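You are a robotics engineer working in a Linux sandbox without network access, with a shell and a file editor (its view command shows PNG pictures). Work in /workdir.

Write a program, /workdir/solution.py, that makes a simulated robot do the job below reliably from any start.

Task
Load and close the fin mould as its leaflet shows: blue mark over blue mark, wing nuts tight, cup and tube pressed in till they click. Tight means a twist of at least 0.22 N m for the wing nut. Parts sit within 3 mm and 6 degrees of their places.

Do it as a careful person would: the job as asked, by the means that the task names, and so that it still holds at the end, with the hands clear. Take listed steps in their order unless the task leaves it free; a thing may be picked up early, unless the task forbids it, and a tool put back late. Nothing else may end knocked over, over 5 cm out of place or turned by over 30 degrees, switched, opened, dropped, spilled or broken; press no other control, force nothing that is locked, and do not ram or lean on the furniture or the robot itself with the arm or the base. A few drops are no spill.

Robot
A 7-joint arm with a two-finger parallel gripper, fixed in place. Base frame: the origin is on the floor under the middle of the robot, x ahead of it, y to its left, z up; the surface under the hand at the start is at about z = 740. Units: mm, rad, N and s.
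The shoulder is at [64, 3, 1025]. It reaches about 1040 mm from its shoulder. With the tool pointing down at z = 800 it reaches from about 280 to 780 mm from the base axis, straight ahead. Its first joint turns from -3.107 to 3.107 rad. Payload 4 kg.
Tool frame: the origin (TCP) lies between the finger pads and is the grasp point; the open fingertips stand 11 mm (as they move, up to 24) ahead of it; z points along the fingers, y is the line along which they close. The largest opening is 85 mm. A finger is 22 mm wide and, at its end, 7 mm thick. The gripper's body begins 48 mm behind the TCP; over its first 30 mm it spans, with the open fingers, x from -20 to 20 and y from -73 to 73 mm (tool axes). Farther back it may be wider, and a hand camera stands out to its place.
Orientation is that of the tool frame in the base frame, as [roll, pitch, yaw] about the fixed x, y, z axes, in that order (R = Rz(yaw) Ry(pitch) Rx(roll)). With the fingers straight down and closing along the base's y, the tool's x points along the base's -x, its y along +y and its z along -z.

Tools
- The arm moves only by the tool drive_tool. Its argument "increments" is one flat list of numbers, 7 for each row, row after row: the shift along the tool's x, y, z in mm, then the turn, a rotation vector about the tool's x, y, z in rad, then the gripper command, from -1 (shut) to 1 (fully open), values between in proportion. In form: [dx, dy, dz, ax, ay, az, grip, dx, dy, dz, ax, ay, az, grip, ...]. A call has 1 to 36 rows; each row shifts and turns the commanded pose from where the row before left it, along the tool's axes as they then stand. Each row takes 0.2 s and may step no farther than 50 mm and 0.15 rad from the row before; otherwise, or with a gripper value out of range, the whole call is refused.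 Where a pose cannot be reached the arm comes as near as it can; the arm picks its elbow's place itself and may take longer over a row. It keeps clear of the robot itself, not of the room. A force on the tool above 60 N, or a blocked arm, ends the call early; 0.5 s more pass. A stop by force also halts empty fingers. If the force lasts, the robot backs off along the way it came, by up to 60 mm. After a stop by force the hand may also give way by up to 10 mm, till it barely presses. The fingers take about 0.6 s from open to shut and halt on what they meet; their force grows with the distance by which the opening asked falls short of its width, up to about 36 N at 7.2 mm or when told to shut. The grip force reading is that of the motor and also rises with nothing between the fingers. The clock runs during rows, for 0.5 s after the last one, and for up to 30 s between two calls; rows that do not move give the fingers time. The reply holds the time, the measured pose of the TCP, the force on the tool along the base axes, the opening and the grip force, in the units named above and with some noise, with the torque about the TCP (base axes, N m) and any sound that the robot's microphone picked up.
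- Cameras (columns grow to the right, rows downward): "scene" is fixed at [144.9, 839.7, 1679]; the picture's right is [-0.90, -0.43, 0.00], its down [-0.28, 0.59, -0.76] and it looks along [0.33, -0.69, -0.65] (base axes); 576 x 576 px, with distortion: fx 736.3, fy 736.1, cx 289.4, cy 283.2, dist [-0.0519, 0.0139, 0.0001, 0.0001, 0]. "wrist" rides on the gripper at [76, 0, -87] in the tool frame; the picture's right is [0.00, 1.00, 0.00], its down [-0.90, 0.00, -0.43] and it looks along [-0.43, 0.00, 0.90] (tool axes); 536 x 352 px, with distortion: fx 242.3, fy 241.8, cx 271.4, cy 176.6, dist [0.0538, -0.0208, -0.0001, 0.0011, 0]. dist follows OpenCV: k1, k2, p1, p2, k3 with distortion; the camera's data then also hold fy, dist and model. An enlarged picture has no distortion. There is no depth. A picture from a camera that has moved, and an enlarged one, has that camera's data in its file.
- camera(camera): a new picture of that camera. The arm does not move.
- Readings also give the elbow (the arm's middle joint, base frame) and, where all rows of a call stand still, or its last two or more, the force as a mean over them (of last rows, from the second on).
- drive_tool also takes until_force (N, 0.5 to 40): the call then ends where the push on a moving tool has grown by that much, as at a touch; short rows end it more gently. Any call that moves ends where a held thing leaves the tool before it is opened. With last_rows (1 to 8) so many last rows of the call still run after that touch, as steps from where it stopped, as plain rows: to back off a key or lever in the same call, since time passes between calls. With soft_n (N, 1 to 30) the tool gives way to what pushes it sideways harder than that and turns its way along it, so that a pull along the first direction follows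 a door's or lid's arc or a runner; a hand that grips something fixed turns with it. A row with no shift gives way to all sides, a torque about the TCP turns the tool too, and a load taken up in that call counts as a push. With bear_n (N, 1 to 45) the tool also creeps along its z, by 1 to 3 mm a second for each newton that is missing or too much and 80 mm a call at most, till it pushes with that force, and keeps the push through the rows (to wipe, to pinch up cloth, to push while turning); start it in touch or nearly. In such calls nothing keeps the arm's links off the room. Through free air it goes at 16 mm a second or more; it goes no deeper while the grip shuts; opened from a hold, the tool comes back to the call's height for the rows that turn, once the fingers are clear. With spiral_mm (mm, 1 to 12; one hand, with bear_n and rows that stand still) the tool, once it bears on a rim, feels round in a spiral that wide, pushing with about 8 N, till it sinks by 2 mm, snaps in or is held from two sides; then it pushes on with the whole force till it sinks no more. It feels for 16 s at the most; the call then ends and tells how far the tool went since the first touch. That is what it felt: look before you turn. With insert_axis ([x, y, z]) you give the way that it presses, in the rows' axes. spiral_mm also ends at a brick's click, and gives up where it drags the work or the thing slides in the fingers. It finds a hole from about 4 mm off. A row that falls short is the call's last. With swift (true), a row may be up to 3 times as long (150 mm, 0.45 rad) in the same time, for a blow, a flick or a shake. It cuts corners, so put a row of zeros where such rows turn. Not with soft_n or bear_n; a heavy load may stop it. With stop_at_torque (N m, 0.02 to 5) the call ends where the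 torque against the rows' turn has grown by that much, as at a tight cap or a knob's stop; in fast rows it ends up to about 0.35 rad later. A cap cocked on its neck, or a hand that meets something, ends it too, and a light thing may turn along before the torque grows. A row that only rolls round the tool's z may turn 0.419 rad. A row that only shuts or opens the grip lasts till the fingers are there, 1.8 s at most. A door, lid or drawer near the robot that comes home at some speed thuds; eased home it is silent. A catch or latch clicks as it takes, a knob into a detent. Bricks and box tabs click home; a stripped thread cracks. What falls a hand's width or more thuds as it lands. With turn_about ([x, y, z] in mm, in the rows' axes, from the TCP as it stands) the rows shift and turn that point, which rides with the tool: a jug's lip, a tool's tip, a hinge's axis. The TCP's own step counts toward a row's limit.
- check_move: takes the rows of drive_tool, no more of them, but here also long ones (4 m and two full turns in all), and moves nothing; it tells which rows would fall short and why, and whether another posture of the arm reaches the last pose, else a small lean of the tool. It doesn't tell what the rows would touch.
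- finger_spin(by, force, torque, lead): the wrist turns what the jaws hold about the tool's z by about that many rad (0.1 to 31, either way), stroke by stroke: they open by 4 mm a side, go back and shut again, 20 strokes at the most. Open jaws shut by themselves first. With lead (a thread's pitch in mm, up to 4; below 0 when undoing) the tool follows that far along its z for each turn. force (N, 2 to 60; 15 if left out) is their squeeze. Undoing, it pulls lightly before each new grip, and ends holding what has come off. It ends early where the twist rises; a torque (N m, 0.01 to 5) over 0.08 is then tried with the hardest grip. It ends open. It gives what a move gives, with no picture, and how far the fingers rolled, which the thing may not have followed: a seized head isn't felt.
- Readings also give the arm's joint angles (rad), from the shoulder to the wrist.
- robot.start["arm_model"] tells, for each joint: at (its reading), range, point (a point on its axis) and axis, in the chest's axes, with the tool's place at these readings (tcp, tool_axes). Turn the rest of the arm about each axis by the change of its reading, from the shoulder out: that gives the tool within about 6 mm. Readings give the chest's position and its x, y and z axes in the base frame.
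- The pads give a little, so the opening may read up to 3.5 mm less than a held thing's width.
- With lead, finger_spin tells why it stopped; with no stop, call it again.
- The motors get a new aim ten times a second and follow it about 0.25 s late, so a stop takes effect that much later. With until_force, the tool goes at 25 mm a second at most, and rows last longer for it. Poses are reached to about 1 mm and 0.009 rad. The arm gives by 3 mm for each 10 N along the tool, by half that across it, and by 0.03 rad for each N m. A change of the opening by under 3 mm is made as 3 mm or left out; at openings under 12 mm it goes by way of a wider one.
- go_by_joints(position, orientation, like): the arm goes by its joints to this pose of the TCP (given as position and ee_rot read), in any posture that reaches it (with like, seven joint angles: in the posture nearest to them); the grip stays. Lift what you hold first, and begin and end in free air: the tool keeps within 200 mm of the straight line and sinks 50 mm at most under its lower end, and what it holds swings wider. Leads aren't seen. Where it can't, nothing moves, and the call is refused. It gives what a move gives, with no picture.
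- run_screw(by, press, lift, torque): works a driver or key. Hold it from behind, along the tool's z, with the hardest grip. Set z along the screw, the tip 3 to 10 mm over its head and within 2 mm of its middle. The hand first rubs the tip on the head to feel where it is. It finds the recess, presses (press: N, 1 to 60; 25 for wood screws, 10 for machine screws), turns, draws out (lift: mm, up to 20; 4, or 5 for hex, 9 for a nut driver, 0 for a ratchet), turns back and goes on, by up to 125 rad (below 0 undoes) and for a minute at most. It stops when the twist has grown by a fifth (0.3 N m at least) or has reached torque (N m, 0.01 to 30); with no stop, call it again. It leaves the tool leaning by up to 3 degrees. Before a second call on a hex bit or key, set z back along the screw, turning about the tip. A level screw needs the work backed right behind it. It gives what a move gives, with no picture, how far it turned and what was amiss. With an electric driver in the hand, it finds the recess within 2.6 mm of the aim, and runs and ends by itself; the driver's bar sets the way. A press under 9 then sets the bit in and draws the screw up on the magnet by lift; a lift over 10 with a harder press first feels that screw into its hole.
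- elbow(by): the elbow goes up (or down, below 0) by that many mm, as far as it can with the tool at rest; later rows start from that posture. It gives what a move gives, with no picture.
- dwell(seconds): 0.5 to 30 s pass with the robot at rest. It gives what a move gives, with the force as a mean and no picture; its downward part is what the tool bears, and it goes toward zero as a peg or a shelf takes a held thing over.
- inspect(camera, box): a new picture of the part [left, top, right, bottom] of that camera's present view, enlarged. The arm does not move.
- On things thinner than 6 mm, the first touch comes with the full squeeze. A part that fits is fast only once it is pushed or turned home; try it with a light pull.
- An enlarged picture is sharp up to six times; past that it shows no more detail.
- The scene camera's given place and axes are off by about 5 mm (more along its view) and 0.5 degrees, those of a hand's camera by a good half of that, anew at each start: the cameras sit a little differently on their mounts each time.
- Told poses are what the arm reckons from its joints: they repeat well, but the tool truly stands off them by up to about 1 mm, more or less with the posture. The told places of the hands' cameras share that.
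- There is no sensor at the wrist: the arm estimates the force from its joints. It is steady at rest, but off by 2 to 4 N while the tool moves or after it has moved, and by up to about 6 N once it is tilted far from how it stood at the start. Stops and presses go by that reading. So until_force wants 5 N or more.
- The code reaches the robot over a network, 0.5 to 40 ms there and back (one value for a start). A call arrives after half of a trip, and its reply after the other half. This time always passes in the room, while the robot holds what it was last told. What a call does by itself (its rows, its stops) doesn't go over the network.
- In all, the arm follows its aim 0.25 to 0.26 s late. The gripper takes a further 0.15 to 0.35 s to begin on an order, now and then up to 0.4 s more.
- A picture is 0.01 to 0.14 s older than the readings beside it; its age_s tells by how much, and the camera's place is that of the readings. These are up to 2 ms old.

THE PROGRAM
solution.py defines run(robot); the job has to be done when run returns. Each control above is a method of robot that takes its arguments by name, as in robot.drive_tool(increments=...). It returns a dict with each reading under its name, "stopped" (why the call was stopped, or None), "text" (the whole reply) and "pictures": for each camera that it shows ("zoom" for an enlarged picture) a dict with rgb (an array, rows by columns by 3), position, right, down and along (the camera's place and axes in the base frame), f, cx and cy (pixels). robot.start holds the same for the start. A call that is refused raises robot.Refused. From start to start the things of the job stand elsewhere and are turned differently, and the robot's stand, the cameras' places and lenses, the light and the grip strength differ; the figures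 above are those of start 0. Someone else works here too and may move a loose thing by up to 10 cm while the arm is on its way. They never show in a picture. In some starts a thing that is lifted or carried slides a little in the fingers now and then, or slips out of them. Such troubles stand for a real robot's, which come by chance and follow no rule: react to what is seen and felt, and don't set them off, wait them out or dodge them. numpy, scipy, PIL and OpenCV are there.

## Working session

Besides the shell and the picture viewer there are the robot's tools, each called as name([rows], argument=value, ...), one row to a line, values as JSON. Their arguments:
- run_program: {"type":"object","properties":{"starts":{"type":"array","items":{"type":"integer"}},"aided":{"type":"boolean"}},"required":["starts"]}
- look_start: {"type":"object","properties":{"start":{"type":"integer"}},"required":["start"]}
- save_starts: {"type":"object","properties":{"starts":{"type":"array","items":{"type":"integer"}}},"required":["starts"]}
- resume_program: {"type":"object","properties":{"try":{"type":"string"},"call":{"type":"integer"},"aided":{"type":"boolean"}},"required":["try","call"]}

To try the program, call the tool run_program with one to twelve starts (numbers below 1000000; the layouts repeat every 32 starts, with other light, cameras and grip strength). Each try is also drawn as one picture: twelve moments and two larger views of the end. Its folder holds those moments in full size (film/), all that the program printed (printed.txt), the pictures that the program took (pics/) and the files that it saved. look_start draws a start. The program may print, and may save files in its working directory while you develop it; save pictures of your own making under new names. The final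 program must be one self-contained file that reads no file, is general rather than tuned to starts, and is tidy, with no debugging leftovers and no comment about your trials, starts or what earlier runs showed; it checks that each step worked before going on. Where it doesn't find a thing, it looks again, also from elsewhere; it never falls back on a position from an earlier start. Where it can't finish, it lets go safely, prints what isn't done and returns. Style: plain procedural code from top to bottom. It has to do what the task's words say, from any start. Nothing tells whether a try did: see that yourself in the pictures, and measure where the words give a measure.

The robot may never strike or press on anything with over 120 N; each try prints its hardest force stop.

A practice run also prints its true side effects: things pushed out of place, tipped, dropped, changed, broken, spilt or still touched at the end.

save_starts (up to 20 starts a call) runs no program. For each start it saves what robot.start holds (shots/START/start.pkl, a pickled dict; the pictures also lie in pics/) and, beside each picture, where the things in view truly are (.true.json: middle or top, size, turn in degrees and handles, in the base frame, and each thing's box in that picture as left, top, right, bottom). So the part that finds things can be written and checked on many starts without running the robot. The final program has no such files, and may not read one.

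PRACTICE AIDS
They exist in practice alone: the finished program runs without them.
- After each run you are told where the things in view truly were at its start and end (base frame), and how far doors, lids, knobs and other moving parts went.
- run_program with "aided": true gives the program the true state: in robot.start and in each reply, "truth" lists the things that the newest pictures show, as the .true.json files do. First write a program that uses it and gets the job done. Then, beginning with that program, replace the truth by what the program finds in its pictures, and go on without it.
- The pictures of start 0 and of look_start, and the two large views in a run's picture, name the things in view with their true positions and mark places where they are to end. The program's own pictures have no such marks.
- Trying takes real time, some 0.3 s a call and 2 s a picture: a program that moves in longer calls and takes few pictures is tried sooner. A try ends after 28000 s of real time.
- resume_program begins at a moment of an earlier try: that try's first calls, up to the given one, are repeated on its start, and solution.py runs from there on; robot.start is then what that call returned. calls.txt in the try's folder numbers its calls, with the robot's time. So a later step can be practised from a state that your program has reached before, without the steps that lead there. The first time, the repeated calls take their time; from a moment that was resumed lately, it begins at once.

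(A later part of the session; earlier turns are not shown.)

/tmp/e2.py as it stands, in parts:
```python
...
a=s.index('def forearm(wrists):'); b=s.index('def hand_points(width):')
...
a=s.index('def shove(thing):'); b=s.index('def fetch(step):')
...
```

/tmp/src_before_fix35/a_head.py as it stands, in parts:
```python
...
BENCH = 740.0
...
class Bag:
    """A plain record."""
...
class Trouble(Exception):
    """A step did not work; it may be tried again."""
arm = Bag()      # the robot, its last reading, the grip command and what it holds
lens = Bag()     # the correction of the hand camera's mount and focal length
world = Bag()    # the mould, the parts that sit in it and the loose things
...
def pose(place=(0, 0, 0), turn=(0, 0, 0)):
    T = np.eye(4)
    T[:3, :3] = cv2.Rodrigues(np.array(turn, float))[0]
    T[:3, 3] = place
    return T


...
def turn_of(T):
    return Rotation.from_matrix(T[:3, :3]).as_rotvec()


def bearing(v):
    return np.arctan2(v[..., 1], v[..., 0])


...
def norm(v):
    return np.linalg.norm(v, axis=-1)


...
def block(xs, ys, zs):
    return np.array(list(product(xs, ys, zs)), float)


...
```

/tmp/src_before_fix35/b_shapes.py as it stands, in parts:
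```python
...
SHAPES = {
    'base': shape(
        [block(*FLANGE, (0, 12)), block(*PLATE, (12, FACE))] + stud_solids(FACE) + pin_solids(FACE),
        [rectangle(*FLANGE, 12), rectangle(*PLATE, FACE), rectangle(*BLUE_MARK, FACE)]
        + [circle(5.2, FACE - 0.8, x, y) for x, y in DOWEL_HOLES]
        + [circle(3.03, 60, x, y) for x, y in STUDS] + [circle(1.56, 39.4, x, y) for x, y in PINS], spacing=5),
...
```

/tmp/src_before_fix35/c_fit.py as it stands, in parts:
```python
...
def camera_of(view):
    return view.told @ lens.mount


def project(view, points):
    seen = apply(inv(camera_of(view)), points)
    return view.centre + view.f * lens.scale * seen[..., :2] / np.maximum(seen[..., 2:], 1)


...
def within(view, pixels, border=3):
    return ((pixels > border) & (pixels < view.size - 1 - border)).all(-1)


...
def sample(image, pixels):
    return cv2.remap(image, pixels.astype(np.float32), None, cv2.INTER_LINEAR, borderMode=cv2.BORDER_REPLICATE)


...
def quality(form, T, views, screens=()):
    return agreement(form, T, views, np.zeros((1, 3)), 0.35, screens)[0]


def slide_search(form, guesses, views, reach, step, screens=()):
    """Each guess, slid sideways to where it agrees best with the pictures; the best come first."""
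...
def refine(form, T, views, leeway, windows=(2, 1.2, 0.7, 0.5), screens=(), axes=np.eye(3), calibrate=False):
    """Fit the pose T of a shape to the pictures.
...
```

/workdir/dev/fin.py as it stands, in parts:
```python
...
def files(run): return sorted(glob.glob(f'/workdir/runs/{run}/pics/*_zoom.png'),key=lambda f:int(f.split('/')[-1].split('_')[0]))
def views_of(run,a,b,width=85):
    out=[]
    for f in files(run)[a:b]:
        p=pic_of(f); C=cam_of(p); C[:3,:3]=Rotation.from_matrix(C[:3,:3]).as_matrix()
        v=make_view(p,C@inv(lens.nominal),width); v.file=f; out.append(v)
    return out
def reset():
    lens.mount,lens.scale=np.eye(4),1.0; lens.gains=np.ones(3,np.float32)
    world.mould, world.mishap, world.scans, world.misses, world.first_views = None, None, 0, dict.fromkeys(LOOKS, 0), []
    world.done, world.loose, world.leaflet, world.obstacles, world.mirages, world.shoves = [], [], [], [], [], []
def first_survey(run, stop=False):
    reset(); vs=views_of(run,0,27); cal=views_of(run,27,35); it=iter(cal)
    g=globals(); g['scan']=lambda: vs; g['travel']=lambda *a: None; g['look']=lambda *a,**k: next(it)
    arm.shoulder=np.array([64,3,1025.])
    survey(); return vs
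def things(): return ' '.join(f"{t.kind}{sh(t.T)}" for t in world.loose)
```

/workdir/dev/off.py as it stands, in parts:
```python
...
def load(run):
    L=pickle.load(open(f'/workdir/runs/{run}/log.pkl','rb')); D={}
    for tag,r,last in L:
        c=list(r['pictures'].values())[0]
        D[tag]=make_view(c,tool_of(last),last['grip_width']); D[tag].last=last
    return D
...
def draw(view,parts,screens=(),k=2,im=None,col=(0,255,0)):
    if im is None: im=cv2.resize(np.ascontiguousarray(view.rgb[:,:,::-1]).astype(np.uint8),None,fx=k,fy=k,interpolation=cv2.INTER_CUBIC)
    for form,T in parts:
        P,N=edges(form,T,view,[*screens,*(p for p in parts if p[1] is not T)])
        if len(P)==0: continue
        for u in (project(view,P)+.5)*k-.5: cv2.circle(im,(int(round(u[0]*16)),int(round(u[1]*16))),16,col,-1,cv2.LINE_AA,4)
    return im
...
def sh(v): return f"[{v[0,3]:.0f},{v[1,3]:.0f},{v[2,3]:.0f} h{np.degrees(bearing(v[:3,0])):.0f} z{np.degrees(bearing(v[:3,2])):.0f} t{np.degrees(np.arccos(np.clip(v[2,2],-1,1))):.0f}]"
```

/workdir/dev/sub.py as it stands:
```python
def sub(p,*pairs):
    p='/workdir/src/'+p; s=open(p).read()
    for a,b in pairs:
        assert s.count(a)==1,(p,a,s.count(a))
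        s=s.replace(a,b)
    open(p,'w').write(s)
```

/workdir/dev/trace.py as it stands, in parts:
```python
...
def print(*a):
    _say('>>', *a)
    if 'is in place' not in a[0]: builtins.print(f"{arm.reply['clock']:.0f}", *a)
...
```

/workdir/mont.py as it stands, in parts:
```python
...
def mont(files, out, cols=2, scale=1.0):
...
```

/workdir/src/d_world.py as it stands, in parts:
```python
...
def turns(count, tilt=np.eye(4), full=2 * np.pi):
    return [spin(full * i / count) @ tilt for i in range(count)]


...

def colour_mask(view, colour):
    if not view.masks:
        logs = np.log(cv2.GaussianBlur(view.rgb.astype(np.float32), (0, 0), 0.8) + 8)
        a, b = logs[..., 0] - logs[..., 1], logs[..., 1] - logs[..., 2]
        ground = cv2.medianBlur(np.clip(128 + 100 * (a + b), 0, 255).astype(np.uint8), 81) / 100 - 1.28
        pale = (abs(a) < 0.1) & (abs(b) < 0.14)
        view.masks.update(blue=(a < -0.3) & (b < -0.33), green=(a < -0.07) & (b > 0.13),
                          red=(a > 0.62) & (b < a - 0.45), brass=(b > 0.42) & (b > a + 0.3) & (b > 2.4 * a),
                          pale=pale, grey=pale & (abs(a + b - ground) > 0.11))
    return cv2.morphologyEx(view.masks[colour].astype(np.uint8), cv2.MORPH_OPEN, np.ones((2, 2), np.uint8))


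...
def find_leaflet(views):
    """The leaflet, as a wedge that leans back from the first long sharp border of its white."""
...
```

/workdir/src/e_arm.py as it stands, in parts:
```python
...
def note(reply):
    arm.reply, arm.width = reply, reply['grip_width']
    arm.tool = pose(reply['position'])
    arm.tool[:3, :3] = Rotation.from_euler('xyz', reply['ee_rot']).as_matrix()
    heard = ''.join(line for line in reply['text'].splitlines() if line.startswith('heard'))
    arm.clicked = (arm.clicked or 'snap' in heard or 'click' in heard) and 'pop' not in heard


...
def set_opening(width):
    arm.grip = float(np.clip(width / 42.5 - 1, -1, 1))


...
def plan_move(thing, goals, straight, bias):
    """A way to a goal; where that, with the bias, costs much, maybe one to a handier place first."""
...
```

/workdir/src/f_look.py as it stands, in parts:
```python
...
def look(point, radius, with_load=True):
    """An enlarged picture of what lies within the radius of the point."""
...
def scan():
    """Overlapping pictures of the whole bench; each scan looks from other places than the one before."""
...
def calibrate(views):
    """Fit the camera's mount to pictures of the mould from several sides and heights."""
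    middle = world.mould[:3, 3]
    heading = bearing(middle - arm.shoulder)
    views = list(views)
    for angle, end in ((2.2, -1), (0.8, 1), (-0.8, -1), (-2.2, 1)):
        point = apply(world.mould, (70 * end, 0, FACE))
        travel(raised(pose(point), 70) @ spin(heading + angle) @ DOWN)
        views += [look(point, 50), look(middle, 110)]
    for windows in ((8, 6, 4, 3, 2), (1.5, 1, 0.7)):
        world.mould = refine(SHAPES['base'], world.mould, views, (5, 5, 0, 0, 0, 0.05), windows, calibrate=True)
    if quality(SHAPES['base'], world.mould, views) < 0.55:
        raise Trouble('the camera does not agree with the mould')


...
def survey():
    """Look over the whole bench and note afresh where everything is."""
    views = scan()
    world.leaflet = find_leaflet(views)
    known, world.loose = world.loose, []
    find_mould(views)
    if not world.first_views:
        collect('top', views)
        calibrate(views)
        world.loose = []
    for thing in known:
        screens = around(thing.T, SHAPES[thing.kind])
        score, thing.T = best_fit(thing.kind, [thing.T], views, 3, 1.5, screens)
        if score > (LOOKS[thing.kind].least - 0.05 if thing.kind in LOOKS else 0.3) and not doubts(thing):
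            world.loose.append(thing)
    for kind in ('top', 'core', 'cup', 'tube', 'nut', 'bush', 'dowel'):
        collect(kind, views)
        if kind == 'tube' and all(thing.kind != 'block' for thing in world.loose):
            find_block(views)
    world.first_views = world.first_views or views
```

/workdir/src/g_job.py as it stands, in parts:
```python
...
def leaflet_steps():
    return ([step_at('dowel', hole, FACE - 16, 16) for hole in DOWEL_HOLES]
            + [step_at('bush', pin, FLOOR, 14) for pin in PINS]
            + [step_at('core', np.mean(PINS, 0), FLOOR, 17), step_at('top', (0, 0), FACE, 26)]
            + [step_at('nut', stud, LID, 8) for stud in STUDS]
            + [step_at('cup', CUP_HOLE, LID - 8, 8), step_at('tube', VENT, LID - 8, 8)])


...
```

View /workdir/v/a.png

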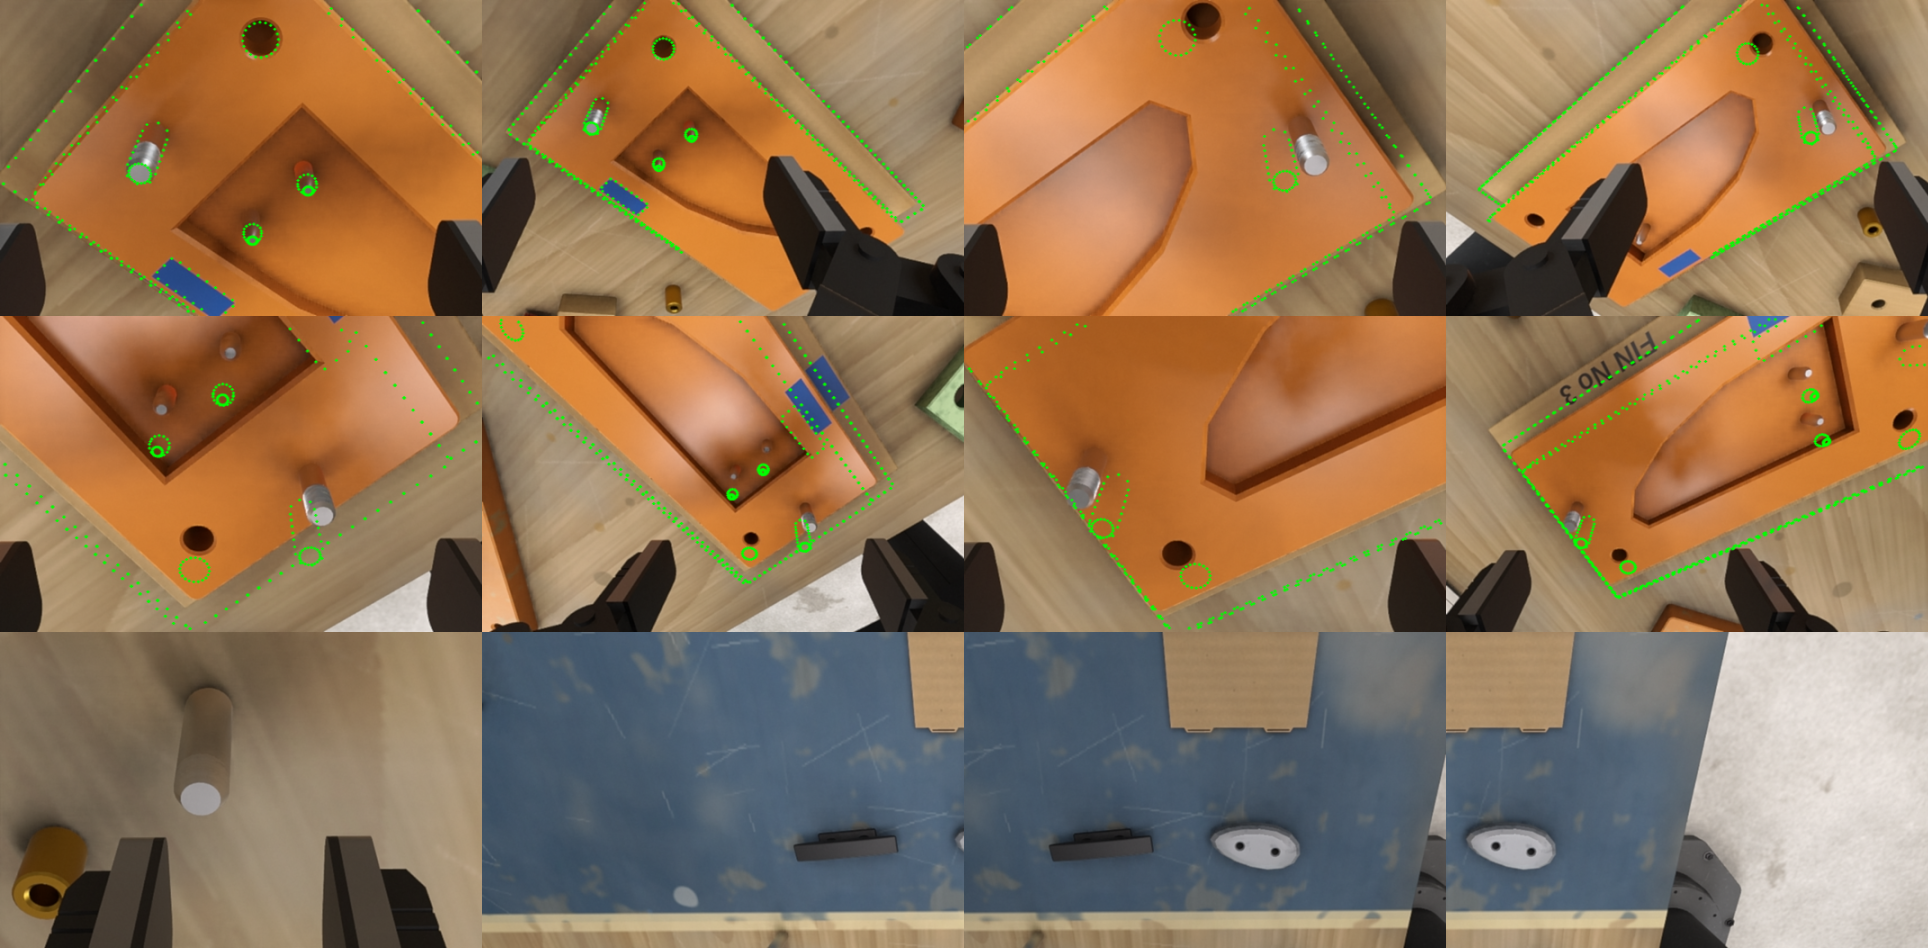

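```bash
cd /workdir && python3 - <<'E'
exec(open('/workdir/dev/sub.py').read())
sub('a_head.py',("lens = Bag()     # the correction of the hand camera's mount and focal length","lens = Bag()     # the correction of the hand camera's mount, focal length and colour cast"))
sub('d_world.py',("""def colour_mask(view, colour):
    if not view.masks:
        logs = np.log(cv2.GaussianBlur(view.rgb.astype(np.float32), (0, 0), 0.8) + 8)
        a, b""","""WOOD = np.array([165, 144, 112])    # the bench's colour in neutral light


def balance_colours(views):
    \"\"\"Take the camera's colour cast from the bench, whose wood is the commonest warm colour in the pictures.\"\"\"
    logs = np.log(np.vstack([view.rgb[::4, ::4].reshape(-1, 3) for view in views]) + 8.0) - np.log(WOOD + 8)
    casts = logs - logs.mean(1, keepdims=True)
    cast = np.zeros(3)
    for reach in (0.17, 0.12, 0.08, 0.05):
        cast = np.median(casts[norm(casts - cast) < reach], 0)
    lens.gains = np.exp(cast.max() - cast).astype(np.float32)


def colour_mask(view, colour):
    if not view.masks:
        smooth = cv2.GaussianBlur(view.rgb.astype(np.float32), (0, 0), 0.8)
        logs = np.log(np.minimum((smooth + 8) * lens.gains, 263))
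        a, b"""))
sub('f_look.py',("""    middle = world.mould[:3, 3]
    heading = bearing(middle - arm.shoulder)
    views = list(views)
""","""    form, middle = SHAPES['base'], world.mould[:3, 3]
    heading = bearing(middle - arm.shoulder)
    pairs = []
"""),
("""        views += [look(point, 50), look(middle, 110)]
    for windows in ((8, 6, 4, 3, 2), (1.5, 1, 0.7)):
        world.mould = refine(SHAPES['base'], world.mould, views, (5, 5, 0, 0, 0, 0.05), windows, calibrate=True)
    if quality(SHAPES['base'], world.mould, views) < 0.55:
        raise Trouble('the camera does not agree with the mould')
""","""        pairs.append([look(point, 50), look(middle, 110)])
    # Each side sees the mould off by what its own place is off, less what the camera's is.
    seen = [slide_search(form, [world.mould], pair, 28, 2)[0][:3, 3] - middle for pair in pairs]
    effects = [np.hstack([np.eye(3, 2), -camera_of(pair[0])[:3, :3]]) for pair in pairs]
    errors = np.linalg.lstsq(np.vstack(effects), np.hstack(seen), rcond=None)[0]
    world.mould, lens.mount = pose((*errors[:2], 0)) @ world.mould, lens.mount @ pose(errors[2:])
    for windows in ((5, 4, 3, 2), (2, 1.5, 1), (1, 0.7)):
        world.mould = refine(form, world.mould, sum(pairs, views), (5, 5, 0, 0, 0, 0.05), windows, calibrate=True)
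    if min(quality(form, world.mould, some) for some in [views, *pairs]) < 0.5:
        lens.mount, lens.scale, world.mould = np.eye(4), 1.0, None
        raise Trouble('the camera does not agree with the mould')
"""),
("""    views = scan()
    world.leaflet""","""    views = scan()
    if not world.first_views:
        balance_colours(views)
    world.leaflet"""))
E
cat > dev/t64.py <<'E'
exec(open('/workdir/dev/fin.py').read())
import os
seen={}
for d in sorted(glob.glob('/workdir/runs/*_start*')):
    r=d.split('/')[-1]; s=int(r.split('start')[1])
    if len(glob.glob(d+'/pics/*_zoom.png'))>40 and int(r[:3])>=25: seen[s]=r
if __name__=='__main__':
  for s,r in sorted(seen.items()):
    reset(); vs=views_of(r,0,27); balance_colours(vs); print(s,np.log(lens.gains[1]/lens.gains[0]).round(3),np.log(lens.gains[2]/lens.gains[1]).round(3),end=' | ')
E
python3 dev/t64.py
cat > dev/t65.py <<'E'
exec(open('/workdir/dev/fin.py').read())
for s in (87,91,95,89):
    t=time.time(); vs=first_survey(f'039_start{s}')
    print(s,sh(world.mould), lens.mount[:3,3], turn_of(lens.mount), lens.scale, time.time()-t); print(things())
    cal=views_of(f'039_start{s}',27,35)
    print([round(float(quality(SHAPES['base'],world.mould,[v])),2) for v in cal], [(sh(T),f.corners) for f,T in world.leaflet][0][0], world.leaflet[0][0].corners[:2])
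E
python3 dev/t65.py
```

```text
0 0.025 0.086 | 1 -0.043 -0.01 | 2 -0.019 0.04 | 3 -0.023 -0.044 | 4 0.033 0.048 | 5 0.001 0.024 | 6 -0.039 -0.024 | 7 0.021 0.04 | 8 -0.018 0.004 | 9 -0.026 -0.006 | 10 0.037 0.05 | 11 -0.009 -0.005 | 12 0.004 -0.004 | 13 0.026 0.027 | 14 0.003 0.02 | 15 0.015 0.038 | 16 0.016 0.035 | 17 0.022 0.044 | 18 0.027 0.038 | 19 0.035 0.043 | 20 0.012 0.021 | 21 -0.005 0.005 | 22 0.015 0.026 | 23 0.018 0.044 | 24 0.025 0.028 | 25 0.032 0.004 | 26 0.014 0.01 | 27 0.001 0.052 | 28 0.014 -0.022 | 29 0.02 0.053 | 30 -0.006 0.011 | 31 -0.009 -0.017 | 32 0.045 0.04 | 33 0.007 0.002 | 35 0.037 0.032 | 36 -0.032 -0.031 | 37 -0.046 0.011 | 38 0.044 0.057 | 39 0.001 0.02 | 40 0.007 0.007 | 41 0.02 -0.003 | 42 0.003 0.037 | 43 0.008 -0.033 | 44 -0.053 -0.033 | 45 0.027 0.052 | 46 -0.014 0.016 | 47 0.003 0.011 | 51 0.028 0.085 | 52 0.025 0.042 | 55 0.011 0.021 | 57 0.007 0.026 | 59 -0.003 0.017 | 60 0.029 0.025 | 63 0.001 0.011 | 66 0.011 0.0 | 67 0.028 0.02 | 68 -0.014 0.019 | 69 0.012 0.027 | 70 -0.021 -0.055 | 72 0.026 0.019 | 74 0.01 -0.004 | 75 0.016 0.053 | 77 0.017 0.032 | 79 0.006 0.018 | 80 0.037 0.054 | 82 -0.04 -0.02 | 84 0.067 0.064 | 85 0.027 0.041 | 86 0.029 0.008 | 87 0.024 0.021 | 88 0.007 0.028 | 89 0.019 0.027 | 90 -0.013 -0.102 | 91 0.076 0.076 | 92 -0.006 0.004 | 93 -0.035 -0.0 | 94 0.02 0.039 | 95 0.086 0.066 | 87 [506,58,740 h2 z5 t0] [0.699 4.788 2.009] [-0.007  0.01   0.008] 0.9987091465423836 12.035706996917725
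top[562,301,740 h131 z130 t0] core[394,-76,740 h-69 z178 t0] cup[498,-181,757 h129 z18 t93] tube[603,-205,750 h-49 z-164 t0] block[590,-189,740 h-52 z157 t0] nut[433,-311,740 h-63 z-3 t0] nut[385,-245,740 h4 z74 t0] bush[579,-59,740 h-18 z-102 t0] bush[778,-181,740 h-5 z-175 t0] dowel[653,-346,740 h6 z-48 t0] dowel[728,-203,740 h-46 z-37 t0]
[0.81, 0.84, 0.85, 0.87, 0.77, 0.8, 0.8, 0.84] [744,11,740 h1 z0 t0] [[   0. -144.    0.]
 [   0.  314.    0.]]
91 [623,91,740 h-174 z53 t0] [-1.338 -0.498 -0.004] [-0.001 -0.003 -0.   ] 0.9982914065972379 13.926286458969116
top[485,285,740 h-180 z39 t0] core[462,-302,740 h12 z16 t0] cup[390,-71,755 h-135 z-28 t91] tube[665,-126,750 h0 z68 t0] block[665,-106,740 h-89 z142 t0] nut[439,153,740 h-68 z-20 t0] nut[738,-89,740 h78 z-165 t0] bush[362,-207,740 h41 z-35 t0] bush[420,-35,740 h-69 z13 t0] dowel[386,43,740 h68 z-157 t0] dowel[468,-88,740 h65 z-157 t0]
[0.81, 0.85, 0.84, 0.84, 0.84, 0.85, 0.87, 0.89] [803,36,740 h3 z0 t0] [[   0. -234.    0.]
 [   0.  224.    0.]]
95 [602,156,740 h180 z122 t0] [ 3.169 -3.422  0.675] [-0.    -0.001  0.003] 0.9999981544469092 13.948841094970703
top[524,341,740 h-22 z103 t0] core[559,-66,740 h91 z92 t0] cup[751,-24,756 h82 z135 t89] tube[673,-187,750 h-19 z124 t0] block[667,-167,740 h-72 z-160 t0] nut[478,-168,740 h-54 z9 t0] nut[645,-12,740 h-15 z-100 t0] bush[453,59,740 h69 z40 t0] bush[745,-294,740 h-64 z164 t0] dowel[435,-13,740 h65 z172 t0] dowel[472,26,740 h55 z-103 t0]
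[0.79, 0.81, 0.81, 0.85, 0.81, 0.8, 0.82, 0.87] [812,24,740 h2 z0 t0] [[   0. -264.    0.]
 [   0.  194.    0.]]
89 [654,130,740 h-15 z86 t0] [ 1.827 -1.153 11.361] [-0.003 -0.001  0.006] 0.9976000587318588 12.344008207321167
top[574,355,740 h18 z52 t0] core[481,-172,740 h-81 z-49 t0] cup[715,-175,757 h-9 z90 t90] tube[755,-147,750 h-3 z-180 t0] block[755,-127,740 h-90 z72 t0] nut[553,-78,740 h39 z106 t0] nut[882,-80,740 h-31 z86 t0] bush[702,-99,740 h-21 z130 t0] bush[832,-36,740 h1 z10 t0] dowel[622,-69,740 h-51 z-21 t0] dowel[630,-116,740 h-54 z-38 t0]
[0.81, 0.8, 0.83, 0.87, 0.82, 0.82, 0.87, 0.88] [864,-78,740 h-5 z0 t0] [[  0.  10.   0.]
 [  0. 495.   0.]]
```

save_starts(starts=[89,84,25,57])

```text
shots/89: start.pkl, pics/000_scene.true.json, pics/000_wrist.true.json
shots/84: start.pkl, pics/000_scene.true.json, pics/000_wrist.true.json
shots/25: start.pkl, pics/000_scene.true.json, pics/000_wrist.true.json
shots/57: start.pkl, pics/000_scene.true.json, pics/000_wrist.true.json
```

```bash
cd /workdir && python3 - <<'E'
exec(open('/workdir/dev/sub.py').read())
sub('d_world.py',("""    \"\"\"Take the camera's colour cast from the bench, whose wood is the commonest warm colour in the pictures.\"\"\"
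    logs = np.log(np.vstack([view.rgb[::4, ::4].reshape(-1, 3) for view in views]) + 8.0) - np.log(WOOD + 8)
    casts = logs - logs.mean(1, keepdims=True)
    cast = np.zeros(3)
    for reach in (0.17, 0.12, 0.08, 0.05):
        cast = np.median(casts[norm(casts - cast) < reach], 0)
    lens.gains = np.exp(cast.max() - cast).astype(np.float32)
""","""    \"\"\"Take the camera's colour cast from the middle of the bench, which is mostly bare wood.\"\"\"
    spots = block(np.arange(400, 720, 8), np.arange(-260, 500, 8), [BENCH])
    seen = [sample(view.rgb, project(view, spots)[None])[0][within(view, project(view, spots))] for view in views]
    logs = np.log((np.vstack(seen) + 8.0) / (WOOD + 8))
    tints = logs - logs.mean(1, keepdims=True)
    tint = np.median(tints, 0)
    for share in (0.6, 0.5, 0.4):
        tint = np.median(tints[norm(tints - tint) <= np.quantile(norm(tints - tint), share)], 0)
    lens.gains = np.exp(tint.max() - tint).astype(np.float32)
"""))
E
python3 dev/t64.py; python3 mont.py v/a.png 6 0.5 $(ls runs/039_start89/pics/*_zoom.png | tail -27)
```

```text
0 0.027 0.091 | 1 -0.038 -0.003 | 2 -0.018 0.041 | 3 -0.022 -0.044 | 4 0.029 0.043 | 5 0.002 0.025 | 6 -0.036 -0.019 | 7 0.02 0.039 | 8 -0.017 0.006 | 9 -0.023 -0.001 | 10 0.037 0.051 | 11 -0.008 -0.005 | 12 0.006 -0.0 | 13 0.019 0.018 | 14 0.004 0.024 | 15 0.017 0.042 | 16 0.015 0.032 | 17 0.025 0.049 | 18 0.03 0.041 | 19 0.036 0.048 | 20 0.012 0.02 | 21 -0.005 0.006 | 22 0.018 0.03 | 23 0.023 0.051 | 24 0.028 0.033 | 25 0.037 0.008 | 26 0.018 0.014 | 27 -0.0 0.054 | 28 0.012 -0.023 | 29 0.023 0.056 | 30 -0.005 0.012 | 31 -0.005 -0.012 | 32 0.048 0.046 | 33 0.011 0.008 | 35 0.038 0.034 | 36 -0.036 -0.032 | 37 -0.044 0.014 | 38 0.049 0.065 | 39 -0.003 0.017 | 40 0.007 0.007 | 41 0.021 0.002 | 42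 0.006 0.039 | 43 0.009 -0.033 | 44 -0.051 -0.032 | 45 0.02 0.045 | 46 -0.014 0.017 | 47 0.006 0.015 | 51 0.029 0.09 | 52 0.024 0.041 | 55 0.015 0.028 | 57 0.008 0.023 | 59 -0.002 0.02 | 60 0.031 0.028 | 63 0.004 0.015 | 66 0.014 0.003 | 67 0.027 0.018 | 68 -0.017 0.019 | 69 0.015 0.032 | 70 -0.018 -0.051 | 72 0.023 0.018 | 74 0.012 -0.003 | 75 0.018 0.056 | 77 0.012 0.026 | 79 0.008 0.022 | 80 0.035 0.051 | 82 -0.037 -0.017 | 84 0.066 0.062 | 85 0.027 0.042 | 86 0.032 0.012 | 87 0.028 0.027 | 88 0.01 0.03 | 89 0.015 0.017 | 90 0.163 0.137 | 91 0.078 0.078 | 92 -0.003 0.008 | 93 -0.031 0.004 | 94 0.023 0.044 | 95 0.089 0.07 | 
```

View /workdir/v/a.png

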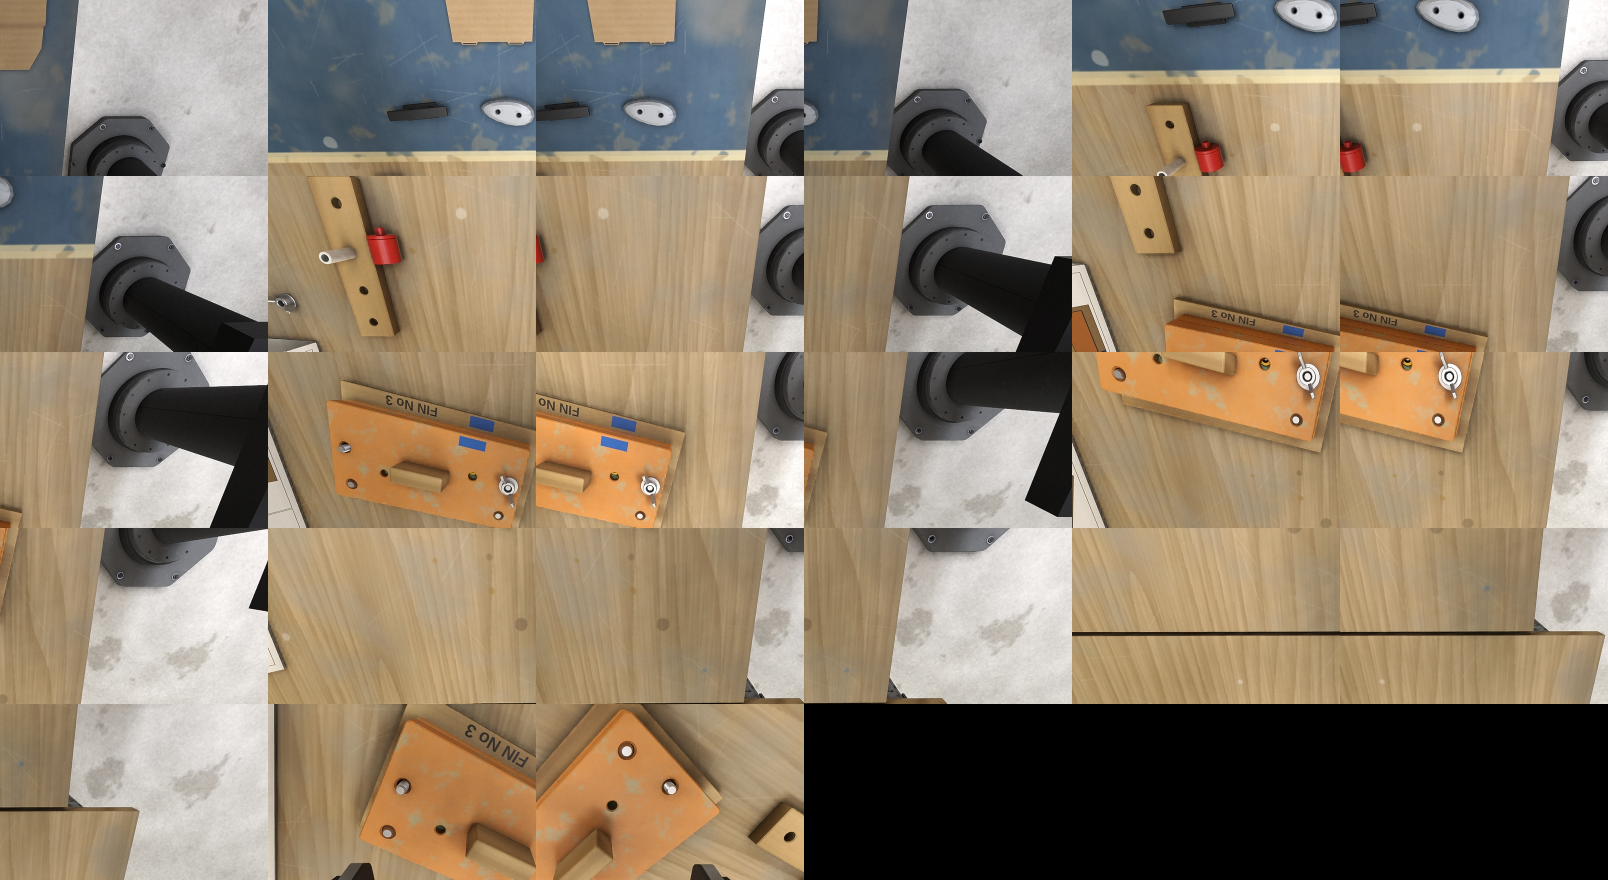

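```bash
cd /workdir && cat >> dev/fin.py <<'E'
def arm_from(s):
    st=pickle.load(open(f'/workdir/shots/{s}/start.pkl','rb')); arm.held=None; arm.clicked=False; st.setdefault('text',''); note(st); set_opening(85)
    joints = np.array(st['arm_model']['point'])
    arm.shoulder = np.array(st['chest position']) + (*joints[0, :2], joints[1, 2])
    arm.upper, arm.fore = norm(joints[3] - joints[1]), norm(joints[5] - joints[3])
    arm.hand = norm(st['arm_model']['tcp'] - joints[5])
def ws(w): return 'NOWAY' if w.cost>50 else f"c{w.cost:.2f} w{w.width} o{w.opening} pick{sh(w.start@w.grip)} place{sh(w.goal@w.grip)} direct={getattr(w,'direct',None)}"
E
cat > dev/t66.py <<'E'
exec(open('/workdir/dev/fin.py').read())
vs=first_survey('039_start89'); arm_from(89); print(arm.shoulder,arm.upper,arm.fore,arm.hand)
steps=leaflet_steps(); world.done=steps[:7]
world.loose=[t for t in world.loose if t.kind in('cup','tube','block') or t.kind=='nut' and t.T[0,3]>800]
nut=[t for t in world.loose if t.kind=='nut'][0]
goals=world.mould@steps[7].seat@np.array(turns(24))
L=world.leaflet
n=len(files('039_start89'))
F=files('039_start89'); 
for name,leaf in (('first',L),('none',[]),('last',find_leaflet(views_of('039_start89',n-29,n-2))),('prev',find_leaflet(views_of('039_start89',n-58,n-31))),('prev2',find_leaflet(views_of('039_start89',n-87,n-60)))):
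    world.leaflet=leaf
    print(name,[(sh(T),f.corners[:2,1]) for f,T in leaf],ws(plan_move(nut,goals,True,0)))
world.leaflet=L
mont([draw(v,[L[0],(SHAPES['nut'],nut.T)],k=2) for v in vs[2::3][1:7]],'v/a.png',3,0.6)
E
python3 dev/t66.py
```

```text
[  60.1   -0.1 1024.9] 420.8480961106988 314.4025604221441 309.50059773771034
first [('[874,-53,740 h-3 z0 t0]', array([-15., 465.]))] NOWAY
none [] c4.18 w15 o29 pick[879,-78,771 h-31 z-31 t150] place[640,-256,771 h-90 z-90 t150] direct=False
last [('[853,-77,740 h-5 z0 t0]', array([  0., 490.]))] NOWAY
prev [('[857,-77,740 h-5 z0 t0]', array([ 10., 490.]))] NOWAY
prev2 [('[848,-115,740 h-8 z0 t0]', array([-225.,  540.]))] NOWAY
```

View /workdir/v/a.png

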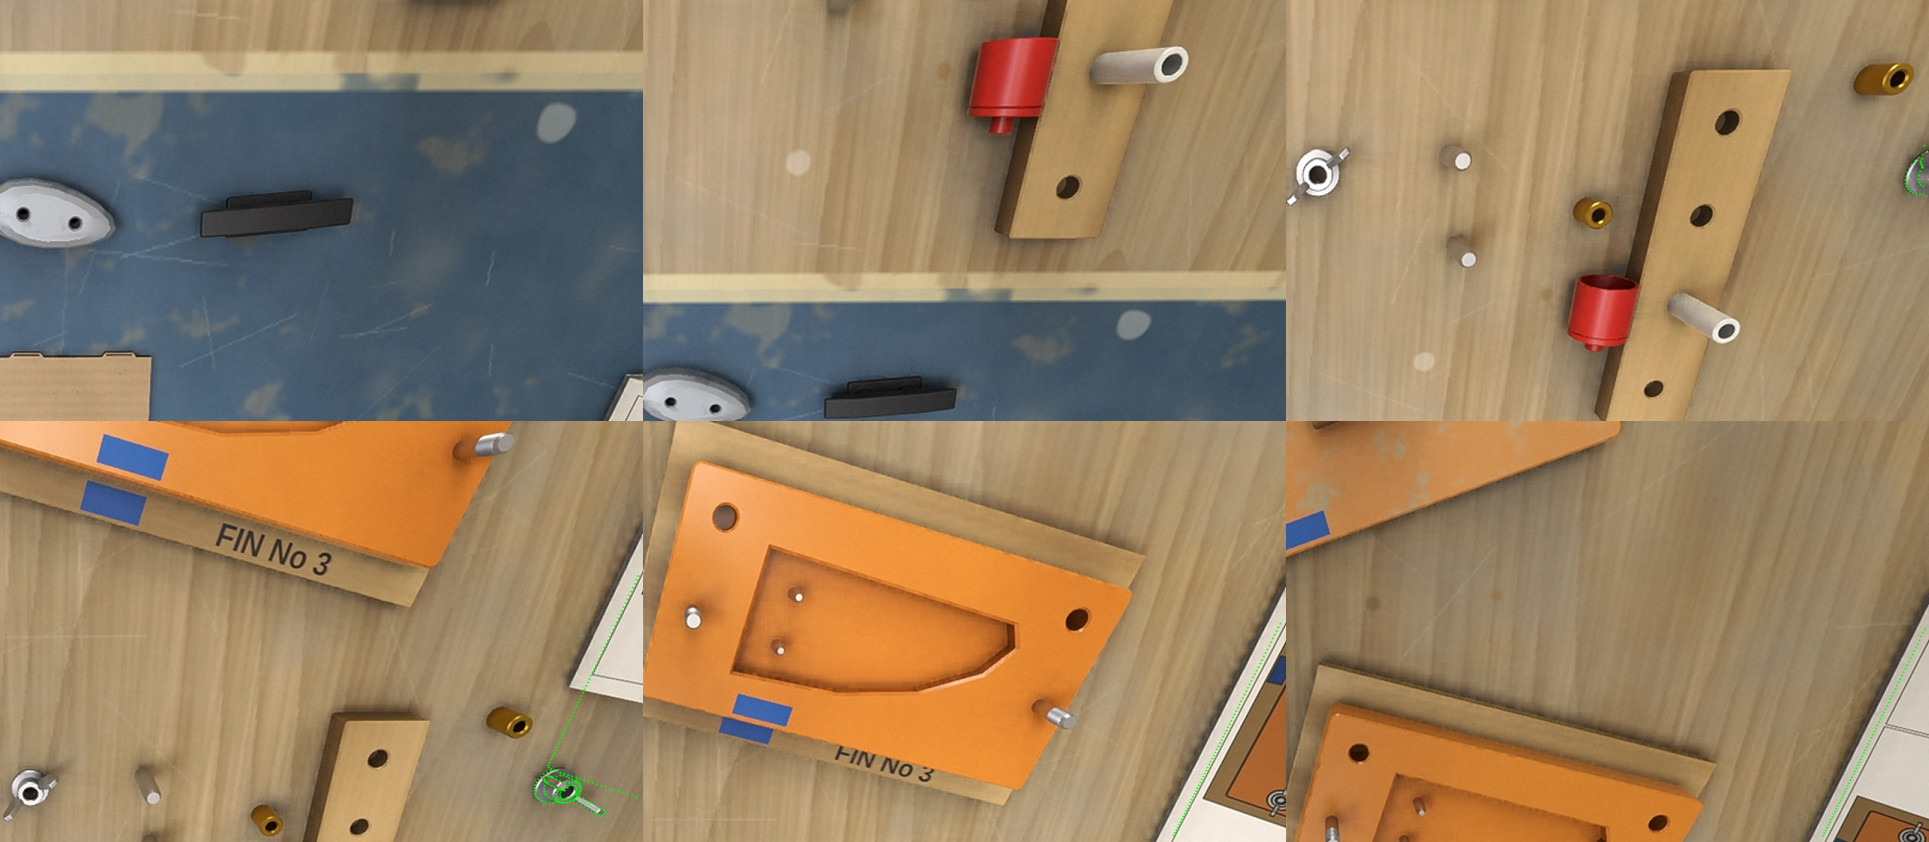

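```bash
cd /workdir && grep -l leaflets.pkl dev/*.py; cat $(grep -l leaflets.pkl dev/*.py | tail -1) | head -50; python3 -c "
import pickle;d=pickle.load(open('dev/leaflets.pkl','rb'));print(type(d),len(d));print(list(d.items())[:3] if isinstance(d,dict) else d[:3])"; python3 - <<'E'
import glob,json
for f in sorted(glob.glob('/workdir/shots/*/pics/000_scene.true.json'))[:3]:
    d=json.load(open(f)); d=d if isinstance(d,list) else d.get('things',d)
    print(f,[t for t in d if 'leaflet' in t['name']])
E
```

```text
dev/t56.py
dev/t57.py
dev/t58.py
import sys; args=sys.argv[1:]; sys.argv=sys.argv[:1]
exec(open('/workdir/dev/t31.py').read())
LF=pickle.load(open('/workdir/dev/leaflets.pkl','rb'))
seen={}; out=[]
for d in sorted(glob.glob('/workdir/runs/03[1247]_*')+glob.glob('/workdir/runs/02[56]_*'),reverse=True):
    run=d.split('/')[-1]; s=int(run.split('start')[1])%32
    if s not in LF or seen.get(s,0)>=2: continue
    seen[s]=seen.get(s,0)+1
    t=LF[s]; F=pose((*t['centre'][:2],BENCH))@spin(np.radians(t['yaw']+90)); true=apply(F,[(-96.5,-210,0),(-96.5,210,0)])
    for i,V in enumerate(scans(run)[:3]):
        if i==0: m,sc=lens.mount,lens.scale; lens.mount,lens.scale=np.eye(4),1.0
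        for form,T in find_leaflet(V):
            loc=apply(inv(T),true); e=form.corners[:2,1]
            out.append(f"{run[-2:]}/{i} x{true[:,0].max():.0f} {((e-loc[:,1])*(-1,1)).round().astype(int)}")
        if i==0: lens.mount,lens.scale=m,sc
print('; '.join(out))
<class 'dict'> 20
[(14, {'name': 'fin mould leaflet', 'centre': [804.0, 54.0, 873.0], 'size': [420.0, 193.0, 265.0], 'yaw': -77.0, 'tilt': 0, 'foot_top_z': [740.0, 1005.0], 'box': [42, 44, 244, 305]}), (12, {'name': 'fin mould leaflet', 'centre': [902.0, -57.0, 873.0], 'size': [420.0, 193.0, 265.0], 'yaw': -83.0, 'tilt': 0, 'foot_top_z': [740.0, 1005.0], 'box': [301, 90, 584, 339]}), (5, {'name': 'fin mould leaflet', 'centre': [912.0, -1.0, 873.0], 'size': [420.0, 193.0, 265.0], 'yaw': -89.0, 'tilt': 0, 'foot_top_z': [740.0, 1005.0]})]
/workdir/shots/0/pics/000_scene.true.json []
/workdir/shots/1/pics/000_scene.true.json []
/workdir/shots/10/pics/000_scene.true.json []
```

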